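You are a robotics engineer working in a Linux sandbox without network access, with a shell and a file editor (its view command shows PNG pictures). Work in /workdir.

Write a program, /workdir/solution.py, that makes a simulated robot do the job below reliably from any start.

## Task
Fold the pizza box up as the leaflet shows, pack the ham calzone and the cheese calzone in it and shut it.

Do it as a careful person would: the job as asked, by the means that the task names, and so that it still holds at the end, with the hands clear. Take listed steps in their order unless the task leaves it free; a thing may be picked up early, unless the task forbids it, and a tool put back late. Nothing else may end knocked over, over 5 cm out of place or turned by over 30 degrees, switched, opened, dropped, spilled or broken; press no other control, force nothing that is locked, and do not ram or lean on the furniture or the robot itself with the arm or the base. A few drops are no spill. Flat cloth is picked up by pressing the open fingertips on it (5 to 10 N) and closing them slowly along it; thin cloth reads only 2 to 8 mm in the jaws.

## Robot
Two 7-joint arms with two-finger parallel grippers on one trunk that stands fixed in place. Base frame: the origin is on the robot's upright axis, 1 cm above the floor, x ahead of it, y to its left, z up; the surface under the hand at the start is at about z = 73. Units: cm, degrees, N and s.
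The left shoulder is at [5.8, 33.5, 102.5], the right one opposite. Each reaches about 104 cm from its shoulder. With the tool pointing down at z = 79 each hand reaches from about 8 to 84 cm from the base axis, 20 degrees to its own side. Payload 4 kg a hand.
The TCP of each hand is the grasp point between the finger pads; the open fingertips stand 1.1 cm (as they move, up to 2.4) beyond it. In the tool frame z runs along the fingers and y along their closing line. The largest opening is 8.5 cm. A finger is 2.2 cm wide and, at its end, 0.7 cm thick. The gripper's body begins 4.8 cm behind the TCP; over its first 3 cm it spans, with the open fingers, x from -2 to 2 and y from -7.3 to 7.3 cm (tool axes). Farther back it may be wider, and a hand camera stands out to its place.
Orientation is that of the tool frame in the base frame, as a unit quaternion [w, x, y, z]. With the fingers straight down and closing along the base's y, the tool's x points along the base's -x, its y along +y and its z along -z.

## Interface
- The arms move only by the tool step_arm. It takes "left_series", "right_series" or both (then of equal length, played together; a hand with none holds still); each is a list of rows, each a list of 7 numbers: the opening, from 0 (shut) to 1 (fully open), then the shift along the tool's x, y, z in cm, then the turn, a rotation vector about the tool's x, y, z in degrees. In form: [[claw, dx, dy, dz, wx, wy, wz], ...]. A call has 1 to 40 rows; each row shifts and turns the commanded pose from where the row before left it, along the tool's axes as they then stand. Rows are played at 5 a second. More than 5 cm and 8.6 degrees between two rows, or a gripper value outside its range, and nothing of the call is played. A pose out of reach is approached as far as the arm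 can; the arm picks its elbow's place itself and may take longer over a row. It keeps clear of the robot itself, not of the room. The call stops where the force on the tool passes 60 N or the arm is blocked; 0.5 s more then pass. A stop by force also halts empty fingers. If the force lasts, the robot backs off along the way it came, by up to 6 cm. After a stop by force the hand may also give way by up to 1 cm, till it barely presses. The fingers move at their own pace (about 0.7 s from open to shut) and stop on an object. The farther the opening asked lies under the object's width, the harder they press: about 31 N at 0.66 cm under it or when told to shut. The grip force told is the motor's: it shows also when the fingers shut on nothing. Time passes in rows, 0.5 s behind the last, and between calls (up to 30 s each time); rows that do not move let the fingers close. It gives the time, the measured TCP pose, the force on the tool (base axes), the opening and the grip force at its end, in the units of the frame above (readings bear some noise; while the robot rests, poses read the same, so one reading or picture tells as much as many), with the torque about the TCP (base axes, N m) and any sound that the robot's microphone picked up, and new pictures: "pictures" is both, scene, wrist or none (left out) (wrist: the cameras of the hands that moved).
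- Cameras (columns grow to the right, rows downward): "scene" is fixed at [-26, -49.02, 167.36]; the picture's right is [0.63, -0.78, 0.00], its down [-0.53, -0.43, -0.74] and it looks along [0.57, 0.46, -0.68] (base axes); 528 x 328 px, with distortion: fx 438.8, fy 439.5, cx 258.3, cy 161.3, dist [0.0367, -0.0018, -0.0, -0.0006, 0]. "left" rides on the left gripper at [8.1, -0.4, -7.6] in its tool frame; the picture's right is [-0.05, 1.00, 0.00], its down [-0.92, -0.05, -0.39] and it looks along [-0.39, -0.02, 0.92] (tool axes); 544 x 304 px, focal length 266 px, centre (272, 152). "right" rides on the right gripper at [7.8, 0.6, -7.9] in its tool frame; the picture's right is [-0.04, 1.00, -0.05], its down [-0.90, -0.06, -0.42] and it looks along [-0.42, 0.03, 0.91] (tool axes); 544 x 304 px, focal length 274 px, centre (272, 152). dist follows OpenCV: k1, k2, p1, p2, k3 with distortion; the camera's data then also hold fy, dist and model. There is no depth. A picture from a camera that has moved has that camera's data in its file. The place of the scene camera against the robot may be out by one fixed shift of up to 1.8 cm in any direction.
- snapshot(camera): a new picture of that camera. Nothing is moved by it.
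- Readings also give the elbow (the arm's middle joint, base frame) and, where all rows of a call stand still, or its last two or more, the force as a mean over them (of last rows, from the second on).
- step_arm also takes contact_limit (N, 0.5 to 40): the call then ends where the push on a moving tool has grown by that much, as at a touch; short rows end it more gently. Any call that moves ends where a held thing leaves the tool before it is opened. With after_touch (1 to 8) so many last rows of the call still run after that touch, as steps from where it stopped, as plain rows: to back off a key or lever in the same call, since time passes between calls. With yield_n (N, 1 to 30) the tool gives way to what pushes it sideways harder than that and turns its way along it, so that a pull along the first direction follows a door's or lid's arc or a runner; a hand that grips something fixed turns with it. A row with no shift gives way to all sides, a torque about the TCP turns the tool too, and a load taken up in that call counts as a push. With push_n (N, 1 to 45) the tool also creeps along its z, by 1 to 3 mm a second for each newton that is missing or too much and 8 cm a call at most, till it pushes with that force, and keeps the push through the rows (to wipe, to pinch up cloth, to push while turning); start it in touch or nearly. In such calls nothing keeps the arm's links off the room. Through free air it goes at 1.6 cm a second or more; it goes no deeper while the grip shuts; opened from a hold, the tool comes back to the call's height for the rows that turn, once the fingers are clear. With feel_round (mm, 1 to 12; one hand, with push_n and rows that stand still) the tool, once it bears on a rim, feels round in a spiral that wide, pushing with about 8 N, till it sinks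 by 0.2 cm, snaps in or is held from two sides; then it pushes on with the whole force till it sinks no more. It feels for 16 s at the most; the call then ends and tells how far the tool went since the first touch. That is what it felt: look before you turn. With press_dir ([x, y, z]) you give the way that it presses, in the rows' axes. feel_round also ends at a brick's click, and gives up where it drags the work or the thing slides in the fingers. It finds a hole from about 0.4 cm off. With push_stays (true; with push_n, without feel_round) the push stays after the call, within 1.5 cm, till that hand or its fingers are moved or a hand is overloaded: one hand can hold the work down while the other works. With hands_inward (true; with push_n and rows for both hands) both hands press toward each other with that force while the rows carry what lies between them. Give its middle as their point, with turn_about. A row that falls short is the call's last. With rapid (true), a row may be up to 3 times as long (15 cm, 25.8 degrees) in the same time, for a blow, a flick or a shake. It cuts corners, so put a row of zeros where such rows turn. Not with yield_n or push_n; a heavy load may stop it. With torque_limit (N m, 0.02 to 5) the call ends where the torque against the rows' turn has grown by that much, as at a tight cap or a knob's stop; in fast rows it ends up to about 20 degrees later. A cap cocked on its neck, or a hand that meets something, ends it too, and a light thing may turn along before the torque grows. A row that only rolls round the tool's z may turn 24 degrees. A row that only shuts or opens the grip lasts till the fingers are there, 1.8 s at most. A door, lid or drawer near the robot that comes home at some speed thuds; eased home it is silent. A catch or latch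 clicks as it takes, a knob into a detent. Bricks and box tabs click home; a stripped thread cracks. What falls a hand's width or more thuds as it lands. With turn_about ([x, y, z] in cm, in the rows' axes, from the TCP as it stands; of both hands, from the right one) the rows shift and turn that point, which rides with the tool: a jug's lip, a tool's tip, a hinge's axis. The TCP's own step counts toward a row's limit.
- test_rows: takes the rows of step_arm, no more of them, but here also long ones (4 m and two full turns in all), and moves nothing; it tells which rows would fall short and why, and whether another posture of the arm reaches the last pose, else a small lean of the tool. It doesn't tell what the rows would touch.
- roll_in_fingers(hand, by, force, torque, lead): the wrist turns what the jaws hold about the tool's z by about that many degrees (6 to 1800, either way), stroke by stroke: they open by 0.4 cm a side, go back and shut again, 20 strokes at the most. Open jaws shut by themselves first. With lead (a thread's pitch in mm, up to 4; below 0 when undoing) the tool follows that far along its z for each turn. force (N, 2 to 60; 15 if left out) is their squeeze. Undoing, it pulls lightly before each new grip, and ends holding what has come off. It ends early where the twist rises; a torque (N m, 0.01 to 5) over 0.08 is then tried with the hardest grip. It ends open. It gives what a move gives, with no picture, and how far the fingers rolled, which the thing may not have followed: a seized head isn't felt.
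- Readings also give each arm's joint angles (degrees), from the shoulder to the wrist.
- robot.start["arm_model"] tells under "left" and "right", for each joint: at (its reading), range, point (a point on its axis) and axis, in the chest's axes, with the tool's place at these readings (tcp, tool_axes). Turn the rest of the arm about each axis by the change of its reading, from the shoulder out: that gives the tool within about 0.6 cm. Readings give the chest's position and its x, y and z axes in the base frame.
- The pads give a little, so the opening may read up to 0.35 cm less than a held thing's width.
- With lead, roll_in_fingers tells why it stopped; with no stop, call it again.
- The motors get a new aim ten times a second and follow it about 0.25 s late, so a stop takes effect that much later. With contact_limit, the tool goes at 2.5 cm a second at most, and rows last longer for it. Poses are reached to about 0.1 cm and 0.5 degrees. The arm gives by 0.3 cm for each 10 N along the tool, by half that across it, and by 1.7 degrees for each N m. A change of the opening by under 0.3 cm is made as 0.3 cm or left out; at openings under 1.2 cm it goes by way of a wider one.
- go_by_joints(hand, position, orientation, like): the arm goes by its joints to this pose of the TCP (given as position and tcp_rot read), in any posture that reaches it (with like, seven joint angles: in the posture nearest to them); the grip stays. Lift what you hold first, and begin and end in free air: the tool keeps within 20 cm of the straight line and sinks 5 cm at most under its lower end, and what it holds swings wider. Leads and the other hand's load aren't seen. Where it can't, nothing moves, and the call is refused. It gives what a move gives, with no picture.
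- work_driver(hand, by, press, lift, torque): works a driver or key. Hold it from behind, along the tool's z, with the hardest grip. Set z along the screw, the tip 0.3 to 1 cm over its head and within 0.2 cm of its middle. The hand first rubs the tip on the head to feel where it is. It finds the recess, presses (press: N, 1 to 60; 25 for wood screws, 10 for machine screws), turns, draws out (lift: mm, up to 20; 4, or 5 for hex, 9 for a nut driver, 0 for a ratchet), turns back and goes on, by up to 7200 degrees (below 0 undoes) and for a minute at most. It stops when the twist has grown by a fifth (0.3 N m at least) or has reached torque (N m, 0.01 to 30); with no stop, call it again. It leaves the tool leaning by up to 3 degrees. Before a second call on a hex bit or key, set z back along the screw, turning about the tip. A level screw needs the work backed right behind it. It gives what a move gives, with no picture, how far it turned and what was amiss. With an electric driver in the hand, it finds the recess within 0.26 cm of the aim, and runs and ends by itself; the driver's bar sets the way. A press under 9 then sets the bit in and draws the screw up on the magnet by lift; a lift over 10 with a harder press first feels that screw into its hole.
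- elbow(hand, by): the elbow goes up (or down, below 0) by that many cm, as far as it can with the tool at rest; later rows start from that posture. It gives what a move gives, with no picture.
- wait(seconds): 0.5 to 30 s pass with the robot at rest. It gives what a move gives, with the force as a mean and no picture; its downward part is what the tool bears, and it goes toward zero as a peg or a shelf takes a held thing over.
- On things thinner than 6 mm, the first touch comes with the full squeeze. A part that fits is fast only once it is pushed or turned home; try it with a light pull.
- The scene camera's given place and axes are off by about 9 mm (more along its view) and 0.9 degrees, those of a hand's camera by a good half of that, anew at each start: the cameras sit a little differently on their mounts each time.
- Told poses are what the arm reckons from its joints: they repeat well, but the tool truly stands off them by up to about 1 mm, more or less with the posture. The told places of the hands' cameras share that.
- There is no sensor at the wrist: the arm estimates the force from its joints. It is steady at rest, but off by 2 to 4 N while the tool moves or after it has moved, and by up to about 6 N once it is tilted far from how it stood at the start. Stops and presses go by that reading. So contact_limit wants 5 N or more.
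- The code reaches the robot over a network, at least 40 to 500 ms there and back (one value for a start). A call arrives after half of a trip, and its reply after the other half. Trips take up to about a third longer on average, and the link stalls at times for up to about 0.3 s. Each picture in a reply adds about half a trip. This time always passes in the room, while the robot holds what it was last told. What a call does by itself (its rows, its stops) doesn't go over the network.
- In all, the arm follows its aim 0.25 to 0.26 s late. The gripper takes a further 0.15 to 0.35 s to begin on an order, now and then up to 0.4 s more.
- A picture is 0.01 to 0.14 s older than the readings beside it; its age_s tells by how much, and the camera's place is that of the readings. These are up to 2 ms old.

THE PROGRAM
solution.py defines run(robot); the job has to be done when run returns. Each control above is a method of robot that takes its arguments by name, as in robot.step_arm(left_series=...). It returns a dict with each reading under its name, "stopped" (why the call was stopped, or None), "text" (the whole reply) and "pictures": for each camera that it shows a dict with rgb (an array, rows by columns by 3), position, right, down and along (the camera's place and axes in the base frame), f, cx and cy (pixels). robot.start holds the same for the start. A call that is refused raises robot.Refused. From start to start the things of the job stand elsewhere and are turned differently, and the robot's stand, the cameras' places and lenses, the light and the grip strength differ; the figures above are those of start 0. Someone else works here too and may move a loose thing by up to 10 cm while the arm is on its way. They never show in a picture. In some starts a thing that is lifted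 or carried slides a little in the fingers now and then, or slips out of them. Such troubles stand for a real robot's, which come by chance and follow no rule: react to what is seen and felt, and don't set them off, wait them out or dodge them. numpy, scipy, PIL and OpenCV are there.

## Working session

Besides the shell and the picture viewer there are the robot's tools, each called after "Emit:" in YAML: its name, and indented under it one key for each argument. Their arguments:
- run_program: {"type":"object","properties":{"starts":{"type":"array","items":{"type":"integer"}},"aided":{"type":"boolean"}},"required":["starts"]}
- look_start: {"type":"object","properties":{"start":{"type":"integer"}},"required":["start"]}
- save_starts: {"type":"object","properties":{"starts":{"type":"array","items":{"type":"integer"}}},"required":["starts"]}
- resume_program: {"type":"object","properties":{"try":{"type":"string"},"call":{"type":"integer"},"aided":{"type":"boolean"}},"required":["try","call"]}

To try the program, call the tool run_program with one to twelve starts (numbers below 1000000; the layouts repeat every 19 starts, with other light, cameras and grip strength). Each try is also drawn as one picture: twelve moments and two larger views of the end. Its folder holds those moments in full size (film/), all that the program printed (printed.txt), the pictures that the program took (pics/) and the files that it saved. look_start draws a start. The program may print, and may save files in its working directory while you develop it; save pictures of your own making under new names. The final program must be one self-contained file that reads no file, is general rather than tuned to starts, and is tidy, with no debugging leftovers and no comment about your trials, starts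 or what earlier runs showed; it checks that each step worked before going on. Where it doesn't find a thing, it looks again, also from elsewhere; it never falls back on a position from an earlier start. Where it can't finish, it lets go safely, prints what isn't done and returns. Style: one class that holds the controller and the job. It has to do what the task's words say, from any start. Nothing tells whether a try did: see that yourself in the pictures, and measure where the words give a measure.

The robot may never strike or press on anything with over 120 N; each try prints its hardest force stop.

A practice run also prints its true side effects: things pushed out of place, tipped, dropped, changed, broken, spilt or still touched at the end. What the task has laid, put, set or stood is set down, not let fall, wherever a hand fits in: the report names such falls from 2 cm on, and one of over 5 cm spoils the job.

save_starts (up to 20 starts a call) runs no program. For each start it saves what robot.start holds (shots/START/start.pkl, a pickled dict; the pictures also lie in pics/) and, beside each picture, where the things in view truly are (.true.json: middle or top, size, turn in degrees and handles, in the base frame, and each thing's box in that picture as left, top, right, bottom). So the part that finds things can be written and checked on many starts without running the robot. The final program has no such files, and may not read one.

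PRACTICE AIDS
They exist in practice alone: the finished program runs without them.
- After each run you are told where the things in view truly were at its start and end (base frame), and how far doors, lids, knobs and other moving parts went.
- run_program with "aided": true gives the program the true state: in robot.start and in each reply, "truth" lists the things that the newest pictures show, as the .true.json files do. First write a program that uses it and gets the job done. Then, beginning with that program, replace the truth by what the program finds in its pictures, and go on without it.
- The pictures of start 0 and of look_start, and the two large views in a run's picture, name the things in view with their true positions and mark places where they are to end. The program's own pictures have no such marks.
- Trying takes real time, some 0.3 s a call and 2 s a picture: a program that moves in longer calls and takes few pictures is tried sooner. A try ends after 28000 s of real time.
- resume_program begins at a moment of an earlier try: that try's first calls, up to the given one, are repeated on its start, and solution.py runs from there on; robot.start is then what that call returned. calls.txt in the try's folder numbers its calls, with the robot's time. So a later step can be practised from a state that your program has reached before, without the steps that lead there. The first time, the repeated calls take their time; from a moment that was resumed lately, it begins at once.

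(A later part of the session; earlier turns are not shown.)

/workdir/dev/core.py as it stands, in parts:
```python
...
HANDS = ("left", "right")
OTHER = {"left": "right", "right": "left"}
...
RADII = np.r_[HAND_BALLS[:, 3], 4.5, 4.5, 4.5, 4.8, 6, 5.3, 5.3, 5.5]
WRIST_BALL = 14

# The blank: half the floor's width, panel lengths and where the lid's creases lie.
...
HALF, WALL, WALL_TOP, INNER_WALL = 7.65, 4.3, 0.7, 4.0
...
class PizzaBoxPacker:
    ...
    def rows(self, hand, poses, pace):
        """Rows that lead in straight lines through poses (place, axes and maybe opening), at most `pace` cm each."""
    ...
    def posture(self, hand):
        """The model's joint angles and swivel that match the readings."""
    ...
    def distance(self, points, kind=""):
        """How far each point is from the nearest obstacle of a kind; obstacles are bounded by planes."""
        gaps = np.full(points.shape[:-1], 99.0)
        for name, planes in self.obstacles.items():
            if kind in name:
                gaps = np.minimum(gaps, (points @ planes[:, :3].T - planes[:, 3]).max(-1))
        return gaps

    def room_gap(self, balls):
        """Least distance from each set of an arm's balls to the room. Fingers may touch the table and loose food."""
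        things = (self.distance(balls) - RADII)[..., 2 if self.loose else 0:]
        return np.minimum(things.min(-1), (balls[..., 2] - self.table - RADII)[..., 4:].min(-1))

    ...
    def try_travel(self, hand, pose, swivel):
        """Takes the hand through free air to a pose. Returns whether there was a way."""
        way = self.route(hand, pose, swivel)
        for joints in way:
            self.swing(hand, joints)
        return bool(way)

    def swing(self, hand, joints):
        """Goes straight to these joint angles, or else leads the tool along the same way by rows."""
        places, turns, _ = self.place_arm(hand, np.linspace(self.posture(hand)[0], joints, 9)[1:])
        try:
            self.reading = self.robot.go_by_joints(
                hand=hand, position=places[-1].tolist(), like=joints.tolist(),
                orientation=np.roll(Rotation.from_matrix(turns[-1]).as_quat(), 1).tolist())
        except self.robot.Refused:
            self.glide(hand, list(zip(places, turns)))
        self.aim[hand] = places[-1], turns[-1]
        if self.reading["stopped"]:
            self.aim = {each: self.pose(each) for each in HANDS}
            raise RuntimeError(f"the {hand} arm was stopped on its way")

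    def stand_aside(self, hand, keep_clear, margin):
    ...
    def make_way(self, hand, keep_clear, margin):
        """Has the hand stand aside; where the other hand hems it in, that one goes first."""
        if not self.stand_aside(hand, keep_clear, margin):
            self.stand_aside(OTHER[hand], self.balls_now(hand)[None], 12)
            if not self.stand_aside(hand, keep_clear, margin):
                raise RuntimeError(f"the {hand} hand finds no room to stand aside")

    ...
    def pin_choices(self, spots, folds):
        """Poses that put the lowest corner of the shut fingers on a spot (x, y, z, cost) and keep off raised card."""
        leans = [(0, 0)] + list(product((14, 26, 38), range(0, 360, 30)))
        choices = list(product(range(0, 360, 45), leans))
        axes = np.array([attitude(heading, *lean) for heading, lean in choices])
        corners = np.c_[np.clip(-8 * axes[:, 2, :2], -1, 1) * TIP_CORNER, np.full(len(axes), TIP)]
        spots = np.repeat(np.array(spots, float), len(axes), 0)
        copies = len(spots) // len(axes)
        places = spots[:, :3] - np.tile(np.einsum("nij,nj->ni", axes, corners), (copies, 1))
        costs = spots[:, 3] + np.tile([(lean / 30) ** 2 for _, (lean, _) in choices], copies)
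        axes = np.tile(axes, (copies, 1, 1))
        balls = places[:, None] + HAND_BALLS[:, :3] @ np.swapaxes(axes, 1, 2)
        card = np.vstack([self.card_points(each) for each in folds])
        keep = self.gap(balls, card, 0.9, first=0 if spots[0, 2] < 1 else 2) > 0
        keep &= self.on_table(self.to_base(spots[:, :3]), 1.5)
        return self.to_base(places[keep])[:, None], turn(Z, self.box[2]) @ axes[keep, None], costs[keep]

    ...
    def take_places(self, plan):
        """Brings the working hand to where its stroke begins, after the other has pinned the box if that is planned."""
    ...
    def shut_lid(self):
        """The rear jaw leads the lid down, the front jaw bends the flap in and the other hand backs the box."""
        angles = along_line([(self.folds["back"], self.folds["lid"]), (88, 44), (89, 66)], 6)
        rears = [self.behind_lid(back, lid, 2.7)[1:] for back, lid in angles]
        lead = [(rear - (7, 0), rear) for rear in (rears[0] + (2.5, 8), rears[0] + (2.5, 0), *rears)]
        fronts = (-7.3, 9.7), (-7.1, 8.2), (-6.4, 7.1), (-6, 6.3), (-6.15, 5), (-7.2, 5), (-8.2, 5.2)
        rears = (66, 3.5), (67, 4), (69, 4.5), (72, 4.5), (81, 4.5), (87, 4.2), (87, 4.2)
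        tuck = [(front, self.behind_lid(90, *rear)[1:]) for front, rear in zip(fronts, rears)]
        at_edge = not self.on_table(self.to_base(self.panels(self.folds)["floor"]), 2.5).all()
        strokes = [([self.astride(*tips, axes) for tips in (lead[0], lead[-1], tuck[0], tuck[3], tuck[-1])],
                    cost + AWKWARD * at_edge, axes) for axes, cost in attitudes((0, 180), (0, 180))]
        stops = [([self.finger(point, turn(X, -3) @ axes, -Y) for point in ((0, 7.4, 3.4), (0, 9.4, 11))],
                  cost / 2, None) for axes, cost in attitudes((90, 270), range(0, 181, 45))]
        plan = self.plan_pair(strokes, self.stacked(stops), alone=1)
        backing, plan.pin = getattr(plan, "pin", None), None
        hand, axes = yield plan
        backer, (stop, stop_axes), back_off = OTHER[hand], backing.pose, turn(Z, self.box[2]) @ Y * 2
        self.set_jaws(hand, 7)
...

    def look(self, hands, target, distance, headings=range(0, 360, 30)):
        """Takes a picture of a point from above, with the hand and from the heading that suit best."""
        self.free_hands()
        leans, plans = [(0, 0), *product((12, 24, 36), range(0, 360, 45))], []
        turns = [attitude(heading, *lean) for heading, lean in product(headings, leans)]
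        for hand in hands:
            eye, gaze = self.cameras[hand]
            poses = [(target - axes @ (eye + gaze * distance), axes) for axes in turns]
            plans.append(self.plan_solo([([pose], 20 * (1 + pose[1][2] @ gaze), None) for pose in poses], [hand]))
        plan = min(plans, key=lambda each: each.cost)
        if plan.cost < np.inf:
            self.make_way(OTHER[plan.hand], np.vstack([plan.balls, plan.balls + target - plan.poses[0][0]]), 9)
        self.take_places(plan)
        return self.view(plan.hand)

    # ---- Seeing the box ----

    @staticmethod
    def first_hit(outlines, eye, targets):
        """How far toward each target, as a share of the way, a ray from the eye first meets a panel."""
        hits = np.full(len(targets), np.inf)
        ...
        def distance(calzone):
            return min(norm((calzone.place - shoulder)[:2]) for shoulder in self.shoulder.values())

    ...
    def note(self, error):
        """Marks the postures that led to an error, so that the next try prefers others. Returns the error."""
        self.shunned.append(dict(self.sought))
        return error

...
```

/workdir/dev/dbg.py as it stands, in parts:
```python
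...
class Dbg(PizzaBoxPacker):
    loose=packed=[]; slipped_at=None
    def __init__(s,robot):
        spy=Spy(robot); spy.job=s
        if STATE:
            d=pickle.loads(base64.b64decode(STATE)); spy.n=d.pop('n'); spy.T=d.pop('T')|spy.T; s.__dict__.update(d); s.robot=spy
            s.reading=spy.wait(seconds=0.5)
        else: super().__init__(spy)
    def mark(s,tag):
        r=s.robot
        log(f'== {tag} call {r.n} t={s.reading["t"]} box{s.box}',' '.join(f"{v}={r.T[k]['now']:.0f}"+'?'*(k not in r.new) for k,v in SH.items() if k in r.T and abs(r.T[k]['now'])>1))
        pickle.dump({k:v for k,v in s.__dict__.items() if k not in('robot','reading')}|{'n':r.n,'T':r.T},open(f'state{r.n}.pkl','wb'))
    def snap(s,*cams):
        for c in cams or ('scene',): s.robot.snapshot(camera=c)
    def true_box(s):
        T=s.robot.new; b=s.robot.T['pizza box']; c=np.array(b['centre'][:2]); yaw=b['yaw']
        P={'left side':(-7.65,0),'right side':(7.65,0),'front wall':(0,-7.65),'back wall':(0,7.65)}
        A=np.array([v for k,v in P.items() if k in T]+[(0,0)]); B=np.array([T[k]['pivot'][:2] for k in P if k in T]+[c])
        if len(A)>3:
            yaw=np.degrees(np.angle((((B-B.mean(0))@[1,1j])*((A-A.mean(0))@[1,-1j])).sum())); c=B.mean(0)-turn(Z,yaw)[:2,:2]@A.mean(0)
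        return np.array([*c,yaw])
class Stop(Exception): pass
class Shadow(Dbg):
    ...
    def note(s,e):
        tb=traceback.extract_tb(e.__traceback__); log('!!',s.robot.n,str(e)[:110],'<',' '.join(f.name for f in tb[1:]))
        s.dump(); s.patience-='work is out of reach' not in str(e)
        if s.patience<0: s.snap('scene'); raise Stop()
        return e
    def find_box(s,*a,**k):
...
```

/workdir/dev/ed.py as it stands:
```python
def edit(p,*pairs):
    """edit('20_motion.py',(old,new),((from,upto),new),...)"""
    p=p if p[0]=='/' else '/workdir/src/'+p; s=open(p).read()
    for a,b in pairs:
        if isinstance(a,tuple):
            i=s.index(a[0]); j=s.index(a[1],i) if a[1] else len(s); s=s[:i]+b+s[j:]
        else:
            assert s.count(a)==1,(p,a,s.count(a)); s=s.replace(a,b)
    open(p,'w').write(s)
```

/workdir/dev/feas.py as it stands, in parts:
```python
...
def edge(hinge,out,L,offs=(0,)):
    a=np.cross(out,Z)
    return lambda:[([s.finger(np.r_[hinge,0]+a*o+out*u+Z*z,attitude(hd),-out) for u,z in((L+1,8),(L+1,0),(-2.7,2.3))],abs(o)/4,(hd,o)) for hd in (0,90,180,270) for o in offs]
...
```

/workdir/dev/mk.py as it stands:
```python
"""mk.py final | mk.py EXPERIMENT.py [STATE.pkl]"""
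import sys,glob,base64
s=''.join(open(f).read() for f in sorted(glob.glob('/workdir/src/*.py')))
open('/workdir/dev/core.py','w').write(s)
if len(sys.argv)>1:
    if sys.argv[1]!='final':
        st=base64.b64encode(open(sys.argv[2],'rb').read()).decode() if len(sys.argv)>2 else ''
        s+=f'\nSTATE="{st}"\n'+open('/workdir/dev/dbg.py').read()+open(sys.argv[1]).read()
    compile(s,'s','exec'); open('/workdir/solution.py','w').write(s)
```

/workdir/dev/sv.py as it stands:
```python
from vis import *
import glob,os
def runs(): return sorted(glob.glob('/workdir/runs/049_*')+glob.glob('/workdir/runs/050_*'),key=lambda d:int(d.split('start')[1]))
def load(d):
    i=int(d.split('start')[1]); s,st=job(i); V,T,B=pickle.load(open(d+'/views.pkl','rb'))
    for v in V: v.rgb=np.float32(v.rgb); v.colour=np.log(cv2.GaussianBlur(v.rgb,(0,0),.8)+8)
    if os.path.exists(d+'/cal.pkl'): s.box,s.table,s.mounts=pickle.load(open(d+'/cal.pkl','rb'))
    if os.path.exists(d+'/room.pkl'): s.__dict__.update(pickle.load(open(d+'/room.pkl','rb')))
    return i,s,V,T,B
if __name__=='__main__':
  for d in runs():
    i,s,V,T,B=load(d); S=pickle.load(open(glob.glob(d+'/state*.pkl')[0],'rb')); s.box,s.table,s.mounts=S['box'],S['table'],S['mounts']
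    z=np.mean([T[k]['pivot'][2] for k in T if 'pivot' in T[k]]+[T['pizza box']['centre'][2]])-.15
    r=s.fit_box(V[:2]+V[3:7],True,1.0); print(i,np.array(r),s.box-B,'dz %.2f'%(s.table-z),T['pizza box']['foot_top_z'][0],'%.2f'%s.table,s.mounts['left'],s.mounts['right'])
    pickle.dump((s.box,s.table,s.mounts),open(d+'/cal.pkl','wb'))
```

```bash
cd /workdir && cat > /tmp/e6.py <<'EOF'
from ed import edit
edit('00_head.py',('''WRIST_BALL = 14
''','''WRIST_BALL, ELBOW_BALL = 14, 20
ROOM_RADII = RADII + 3 * (np.arange(len(RADII)) == ELBOW_BALL)
'''))
edit('20_motion.py',('things = (self.distance(balls) - RADII)','things = (self.distance(balls) - ROOM_RADII)'),
 ('''        for joints in way:
            self.swing(hand, joints)
''','''        for before, joints in zip([self.posture(hand)[0], *way], way):
            if not self.swing(hand, joints):
                self.swing(hand, before)
                raise RuntimeError(f"the {hand} arm met something on its way")
'''),
 ('''"""Goes straight to these joint angles, or else leads the tool along the same way by rows."""''',
  '''"""Goes straight to these joint angles, if need be by rows. Returns False where the arm met something."""'''),
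 ('''            raise RuntimeError(f"the {hand} arm was stopped on its way")
''','''        return not self.reading["stopped"] and not any(hand in key and "leant" in key for key in self.reading)
'''))
edit('30_box.py',
 ('''        """Poses that put the lowest corner of the shut fingers on a spot (x, y, z, cost) and keep off raised card."""
        leans = [(0, 0)] + list(product((14, 26, 38), range(0, 360, 30)))
        choices = list(product(range(0, 360, 45), leans))
''','''        """Poses that put the lowest corner of the shut fingers on a spot (x, y, z, cost) and keep off raised card.

        A corner would slip off the top of a wall, so there the fingers bear with a whole edge.
        """
        leans, on_wall = [(0, 0), *product((14, 26, 38), range(0, 360, 30))], spots[0][2] > WALL
        choices = [(heading + lean[1] * on_wall, lean)
                   for heading, lean in product(range(0, 360, 90 if on_wall else 45), leans)]
'''),
 ('first=0 if spots[0, 2] < 1 else 2','first=2 * on_wall'))
edit('40_fold.py',('(lead[0], lead[-1], tuck[0], tuck[3], tuck[-1])','(*lead[:2], lead[-1], *tuck[::3])'),('alone=1','alone=2'))
edit('50_see.py',
 ('''    def look(self, hands, target, distance, headings=range(0, 360, 30)):''','''    def look(self, hands, target, distance, headings=range(0, 360, 30), retries=2):'''),
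 ('''        if plan.cost < np.inf:
            self.make_way(OTHER[plan.hand], np.vstack([plan.balls, plan.balls + target - plan.poses[0][0]]), 9)
        self.take_places(plan)
''','''        try:
            if plan.cost < np.inf:
                self.make_way(OTHER[plan.hand], np.vstack([plan.balls, plan.balls + target - plan.poses[0][0]]), 9)
            self.take_places(plan)
        except RuntimeError as error:
            if not retries:
                raise
            self.note(error)
            return self.look(hands, target, distance - 3, headings, retries - 1)
'''))
edit('/workdir/dev/dbg.py',("raise Stop()\n        return e","raise Stop()\n        return super().note(e)"),("    loose=packed=[];","    sought=dict.fromkeys(HANDS,np.inf); shunned=[]; loose=packed=[];"))
EOF
cp dev/core.py dev/core088.py; dev/py /tmp/e6.py; grep -n "class Dry" -A14 dev/feas2.py | cut -c1-200; sed -i 's/^class Dry(\(.*\)):$/class Dry(\1):\n    sought={}; shunned=[]/' dev/feas2.py
(dev/py feas3.py 088_start114 088_start139 087_start122 088_start149 088_start140 > /tmp/old.txt &  sleep 3; python3 dev/mk.py; dev/py feas3.py 088_start114 088_start139 087_start122 088_start149 088_start140 > /tmp/new.txt; wait); cat /tmp/old.txt /tmp/new.txt
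```

```text
2:class Dry(PizzaBoxPacker):
3-    loose=[]
4-    def find_food(s,v): pass
5-    def look(s,*a): pass
6-    def inspect(s,*a): pass
7-    def perform(s,step,plan=None):
8-        plan=plan or next(step)
9-        if plan.cost==np.inf: raise RuntimeError('out of reach')
10-        L=step.gi_frame.f_locals; lean=np.degrees(np.arccos(min(1,-plan.poses[-1][1][2,2])))
11-        if 'way' in L: s.box=L['way'][-1]; s.o+=f' MOVE{plan.hand[0]}{s.box.round().astype(int)}'
12-        else: s.o+=f' {plan.hand[0]}{plan.cost:.1f}'+"'"*round(lean/14)
13-if __name__=='__main__':
14- for d in runs():
15-    i,s,V,T,B=load(d)
16-    if str(i) not in sys.argv[1:]: continue
114 L0 [  43   13 -129] r2.3 l4.2' | l1.7 l1.8 r2.0 r3.3' | r3.9'' | l2.3 | l4.0' | MOVEl[53  9 61] r2.4 r3.7' l3.9' | r1.8' | l6.3'' | PACK r3.3 r4.6 | l2.5 26s
139 L6 [ 43  18 -45] r3.4 l4.5'' | r1.8 l1.8 l1.8 r2.3' | r1.9 | r1.3 | r2.9 | MOVEr[  39   31 -145] r2.3 l3.1' l3.3 | r2.4' | MOVEr[ 41  13 -75] l2.9 | PACK r3.6 r3.8 | r4.1'' 28s
114 L0 [  43   13 -129] r2.7' l3.7 | l1.7 l1.8 r2.2 r3.3' | r3.9'' | l2.3 | l4.1' | MOVEr[  36   28 -149] r2.1 l3.1' l3.3 | r2.4' | MOVEr[ 42  11 -69] l2.7 | PACK r3.7 r4.2 | l4.1 28s
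139 L6 [ 43  18 -45] r3.4 l4.5'' | r1.8 l1.8 l1.8 r2.5' | r1.9 | r1.3 | r3.3 | MOVEr[  39   31 -145] r2.3 l3.1' l3.3 | r2.9' | MOVEr[ 41  13 -75] l2.9 | PACK r3.6 r3.8 | r4.1'' 27sTraceback (most recent call last):
  File "/workdir/dev/feas3.py", line 10, in <module>
    for st in STAGES: s.fold(st); s.o+=' |'
                      ~~~~~~^^^^
  File "/workdir/dev/core.py", line 1575, in fold
    def fold(self, stage):
                    ^^^^^^
  File "/workdir/dev/core.py", line 1545, in make_reachable
    ranks = tolls + np.maximum(reach - 60, 0) / 4 + np.maximum(5 - clearances, 0) / 2
       ^^^^^^^^^^^^^^^^^^^^^^^^^^^^^^
  File "/workdir/dev/core.py", line 1512, in effort
    return error
    
  File "/workdir/dev/core.py", line 722, in raise_panel
    def raise_panel(self, name, crease, out, length, peak, spots):
                           ^^^^^^^^^^^^^^^^^^^^^^^^^^^^^^^^^^^^^^^
        """Lifts a flat panel until the finger gets behind it, then bends it over to `peak` degrees."""
        ^^^^^^^^^^^^^^^^^^^^^^^^^^^^^^^^^^^^^^^^^^^^^^^^^^^^^^^^^^^^^^^^^^^^^^^^^^^^^^^^^^^^
  File "/workdir/dev/core.py", line 666, in plan_stroke
  File "/workdir/dev/core.py", line 635, in plan_pair
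    return SimpleNamespace(cost=costs.min(), swivel=hold.swivels[best], balls=hold.balls[best],
               ^^^^^^^^^^^^^^^^^^^^^^^^^^^^^^^^^^^^^^^^^^^
  File "/workdir/dev/core.py", line 402, in postures
    for sought in self.shunned:
    
KeyError: 'left'
Traceback (most recent call last):
  File "/workdir/dev/feas3.py", line 10, in <module>
    for st in STAGES: s.fold(st); s.o+=' |'
                      ~~~~~~^^^^
  File "/workdir/dev/core.py", line 1588, in fold
    self.make_reachable(todo, later)
    ~~~~~~~~~~~~~~~~~~~^^^^^^^^^^^^^
  File "/workdir/dev/core.py", line 1558, in make_reachable
    if self.effort(due, [], self.box) < AWKWARD:
       ~~~~~~~~~~~^^^^^^^^^^^^^^^^^^^
  File "/workdir/dev/core.py", line 1525, in effort
    cost, self.folds = next(self.step(name)).cost, self.after(name)
                       ~~~~^^^^^^^^^^^^^^^^^
  File "/workdir/dev/core.py", line 729, in raise_panel
    hand, axes = yield self.plan_stroke([np.r_[crease, high] + out * far for far, high in keys], choices, spots,
                       ~~~~~~~~~~~~~~~~^^^^^^^^^^^^^^^^^^^^^^^^^^^^^^^^^^^^^^^^^^^^^^^^^^^^^^^^^^^^^^^^^^^^^^^^^
  File "/workdir/dev/core.py", line 673, in plan_stroke
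    return self.plan_pair(strokes, self.pin_choices(spots, [self.folds, self.folds | after]))
           ~~~~~~~~~~~~~~^^^^^^^^^^^^^^^^^^^^^^^^^^^^^^^^^^^^^^^^^^^^^^^^^^^^^^^^^^^^^^^^^^^^
  File "/workdir/dev/core.py", line 642, in plan_pair
    work = self.postures(hand, *self.stacked(strokes))
  File "/workdir/dev/core.py", line 403, in postures
    costs += 2 * (abs(joints[:, 0] - sought[hand]).max(1) < 30)
                                     ~~~~~~^^^^^^
KeyError: 'left'
```

```bash
cd /workdir; ls; ls dev; wc src/*.py; cat dev/feas2.py; cat dev/feas3.py; awk 'length>120{print FILENAME": "FNR}' src/*.py
```

```text
dev
pics
runs
shots
solution.py
src
start0
v
base0.py
base1.py
bench.py
brief.py
cal.pkl
cal.py
cal2.py
col.py
comp.py
core.py
core087.py
core088.py
dbg.py
e1.py
ed.py
ev.py
f.sh
fake.py
feas.py
feas2.py
feas2.sh
feas3.py
feas4.py
first.py
full.py
insp.py
judge2.py
jumps.py
kin.py
last.sh
lg.sh
lifts.py
logs.sh
miss.py
mk.py
mont.py
off.py
pack_aided.py
pins.py
py
res.sh
rest.py
rt.py
seg.py
sv.py
tr.py
vis.py
x1.py
x2.py
x3.py
  127   867  5965 src/00_head.py
   20   141  1289 src/10_init.py
  367  2503 21275 src/20_motion.py
  152  1094  8988 src/30_box.py
  269  2144 16239 src/40_fold.py
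  252  1843 15248 src/50_see.py
  118   966  7963 src/60_room.py
  334  2016 18209 src/70_job.py
 1639 11574 95176 total
from sv import *
class Dry(PizzaBoxPacker):
    sought={}; shunned=[]
    loose=[]
    def find_food(s,v): pass
    def look(s,*a): pass
    def inspect(s,*a): pass
    def perform(s,step,plan=None):
        plan=plan or next(step)
        if plan.cost==np.inf: raise RuntimeError('out of reach')
        L=step.gi_frame.f_locals; lean=np.degrees(np.arccos(min(1,-plan.poses[-1][1][2,2])))
        if 'way' in L: s.box=L['way'][-1]; s.o+=f' MOVE{plan.hand[0]}{s.box.round().astype(int)}'
        else: s.o+=f' {plan.hand[0]}{plan.cost:.1f}'+"'"*round(lean/14)
if __name__=='__main__':
 for d in runs():
    i,s,V,T,B=load(d)
    if str(i) not in sys.argv[1:]: continue
    s.__class__=Dry; s.o=f'{i} {s.box.round().astype(int)}'; t=time.time()
    try:
        for st in STAGES: s.fold(st); s.o+=' |'
        s.make_reachable(['shut'],[]); s.perform(s.step('shut'))
    except RuntimeError as e: s.o+=str(e)
    C=[SimpleNamespace(place=np.array([*T[k]['centre'][:2],s.table+1]),yaw=T[k]['yaw']) for k in ('ham calzone','cheese calzone')]
    s.obstacles={k:v for k,v in s.obstacles.items() if 'food' not in k}
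    P=[s.plan_carry(c,b,[o]) for c,o in (C,C[::-1]) for b in BERTHS]
    print(s.o,'PACK',*[f'{p.hand[0]}{p.cost:.1f}/{np.degrees(np.arccos(-p.tag[0][2,2])):.0f}' if p.cost<99 else '-' for p in P],f'{time.time()-t:.0f}s',flush=True)
"""dry run from the survey states of runs: feas3.py RUN..."""
from off import *
from feas2 import Dry
for r in sys.argv[1:]:
    f=min(glob.glob(f'/workdir/runs/{r}/state*.pkl'),key=lambda f:int(f.split('state')[-1][:-4]))
    s=Dry.__new__(Dry); s.__dict__.update(pickle.load(open(f,'rb')))
    s.reading=pickle.load(open(min(glob.glob(f'/workdir/runs/{r}/view*.pkl'),key=lambda f:int(f.split('view')[-1][:-4])),'rb'))[0]
    i=int(r.split('start')[1]); s.o=f'{i} L{i%19} {s.box.round().astype(int)}'; t=time.time(); T=s.T
    try:
        for st in STAGES: s.fold(st); s.o+=' |'
        s.packed=[]; s.berths=list(BERTHS); s.loose=[SimpleNamespace(place=np.array([*T[k]['centre'][:2],s.table+1]),yaw=T[k]['yaw']) for k in ('ham calzone','cheese calzone')]
        s.o+=' PACK'
        for k in range(2):
            s.make_reachable(['pack'],['shut']); p=s.plan_packing(); s.perform((x for x in [p]),p)
            if k==0: s.loose=[c for c in s.loose if c is not p.calzone]; s.berths=[b for b in BERTHS if b[0]!=p.berth[0]]
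        s.o+=' |'; s.make_reachable(['shut'],[]); s.perform(s.step('shut'))
    except RuntimeError as e: s.o+=str(e)
    print(s.o,f'{time.time()-t:.0f}s',flush=True)
```

```bash
cd /workdir; diff -r /tmp/src_088 src
```

```text
diff -r /tmp/src_088/00_head.py src/00_head.py
40c40,41
< WRIST_BALL = 14
---
> WRIST_BALL, ELBOW_BALL = 14, 20
> ROOM_RADII = RADII + 3 * (np.arange(len(RADII)) == ELBOW_BALL)
diff -r /tmp/src_088/20_motion.py src/20_motion.py
240c240
<         things = (self.distance(balls) - RADII)[..., 2 if self.loose else 0:]
---
>         things = (self.distance(balls) - ROOM_RADII)[..., 2 if self.loose else 0:]
321,322c321,324
<         for joints in way:
<             self.swing(hand, joints)
---
>         for before, joints in zip([self.posture(hand)[0], *way], way):
>             if not self.swing(hand, joints):
>                 self.swing(hand, before)
>                 raise RuntimeError(f"the {hand} arm met something on its way")
326c328
<         """Goes straight to these joint angles, or else leads the tool along the same way by rows."""
---
>         """Goes straight to these joint angles, if need be by rows. Returns False where the arm met something."""
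337c339
<             raise RuntimeError(f"the {hand} arm was stopped on its way")
---
>         return not self.reading["stopped"] and not any(hand in key and "leant" in key for key in self.reading)
diff -r /tmp/src_088/30_box.py src/30_box.py
72,74c72,78
<         """Poses that put the lowest corner of the shut fingers on a spot (x, y, z, cost) and keep off raised card."""
<         leans = [(0, 0)] + list(product((14, 26, 38), range(0, 360, 30)))
<         choices = list(product(range(0, 360, 45), leans))
---
>         """Poses that put the lowest corner of the shut fingers on a spot (x, y, z, cost) and keep off raised card.
> 
>         A corner would slip off the top of a wall, so there the fingers bear with a whole edge.
>         """
>         leans, on_wall = [(0, 0), *product((14, 26, 38), range(0, 360, 30))], spots[0][2] > WALL
>         choices = [(heading + lean[1] * on_wall, lean)
>                    for heading, lean in product(range(0, 360, 90 if on_wall else 45), leans)]
84c88
<         keep = self.gap(balls, card, 0.9, first=0 if spots[0, 2] < 1 else 2) > 0
---
>         keep = self.gap(balls, card, 0.9, first=2 * on_wall) > 0
diff -r /tmp/src_088/40_fold.py src/40_fold.py
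226c226
<         strokes = [([self.astride(*tips, axes) for tips in (lead[0], lead[-1], tuck[0], tuck[3], tuck[-1])],
---
>         strokes = [([self.astride(*tips, axes) for tips in (*lead[:2], lead[-1], *tuck[::3])],
230c230
<         plan = self.plan_pair(strokes, self.stacked(stops), alone=1)
---
>         plan = self.plan_pair(strokes, self.stacked(stops), alone=2)
diff -r /tmp/src_088/50_see.py src/50_see.py
45c45
<     def look(self, hands, target, distance, headings=range(0, 360, 30)):
---
>     def look(self, hands, target, distance, headings=range(0, 360, 30), retries=2):
55,57c55,63
<         if plan.cost < np.inf:
<             self.make_way(OTHER[plan.hand], np.vstack([plan.balls, plan.balls + target - plan.poses[0][0]]), 9)
<         self.take_places(plan)
---
>         try:
>             if plan.cost < np.inf:
>                 self.make_way(OTHER[plan.hand], np.vstack([plan.balls, plan.balls + target - plan.poses[0][0]]), 9)
>             self.take_places(plan)
>         except RuntimeError as error:
>             if not retries:
>                 raise
>             self.note(error)
>             return self.look(hands, target, distance - 3, headings, retries - 1)
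```

```bash
cd /workdir; sed -i 's/sought={}; shunned=\[\]/sought=dict.fromkeys(HANDS,np.inf); shunned=[]/' dev/feas2.py; sed -i "s/        L=step.gi_frame.f_locals; lean/        s.shunned=[]; L=step.gi_frame.f_locals; lean/" dev/feas2.py; grep -n "sought" dev/*.py src/*.py | grep -v core; python3 dev/mk.py; (timeout 550 dev/py feas3.py 087_start122 088_start149 > /tmp/fa.txt 2>&1 &  timeout 550 dev/py feas3.py 088_start140 088_start124 > /tmp/fb.txt 2>&1; wait); cat /tmp/fa.txt /tmp/fb.txt
```

```text
dev/dbg.py:45:    sought=dict.fromkeys(HANDS,np.inf); shunned=[]; loose=packed=[]; slipped_at=None
dev/feas2.py:3:    sought=dict.fromkeys(HANDS,np.inf); shunned=[]
dev/off.py:8:    s=PizzaBoxPacker.__new__(PizzaBoxPacker); s.sought={}; s.shunned=[]; s.__dict__.update(D); s.reading=reading; s.T=T; s.B=B
dev/rt.py:7:    s=PizzaBoxPacker.__new__(PizzaBoxPacker); s.sought={}; s.shunned=[]; s.__dict__.update(D); s.reading=reading; s.T=T; return s
src/10_init.py:9:        self.sought, self.shunned = dict.fromkeys(HANDS, np.inf), []
src/20_motion.py:255:        for sought in self.shunned:
src/20_motion.py:256:            costs += 2 * (abs(joints[:, 0] - sought[hand]).max(1) < 30)
src/20_motion.py:290:        self.sought[hand] = goal
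src/70_job.py:206:        self.shunned.append(dict(self.sought))
122 L8 [ 41  12 -89] l3.5 MOVEl[ 45  18 -39] l3.3 | r1.5 l1.7 l1.9' r2.3' | r2.5 | r1.3 | r3.1 | MOVEr[  40   32 -159] r1.9 l3.1 l3.2 | r4.4' | MOVEr[ 42  13 -59] l2.5 | PACK r3.2 r3.8 | MOVEl[ 49  13 111] l1.8 42s
149 L16 [ 41  16 -69] l3.8 MOVEl[ 46  22 -49] l3.3 | r1.6 l1.8 l1.9 r3.9' | r2.0 | r1.5 | r3.7 | MOVEl[63 12 71] r2.5' l3.1 r4.1'' | r1.4' | MOVEl[ 39  16 -59] l2.5 | PACK l3.7 r3.7 | MOVEl[ 44  15 101] l1.7 43s
140 L7 [40 21  8] l2.3 r3.5' | l1.0 r1.1 r1.6 l4.7' | MOVEl[45 21 38] r2.0 | r1.9 | r3.3 | MOVEl[ 33  35 208] r1.8 l2.8 r3.3 | r6.6' | MOVEr[ 33  17 298] l3.6 | PACK MOVEl[ 43  17 388] r8.6 MOVEr[ 39  16 258] r5.4' | r3.6' 62s
124 L10 [ 50  11 -59] l3.6 r5.1 | r1.7 l1.9 r2.3' l2.6 | MOVEl[ 58  13 -59] r1.7 | r1.5 | r3.8' | MOVEl[ 47   2 -39] l2.6 l4.0 r4.3'' | l1.4' | MOVEl[ 50  11 -49] l2.3 | PACK r4.2 MOVEr[  51   10 -209] l7.0'' | l4.2 44s
```

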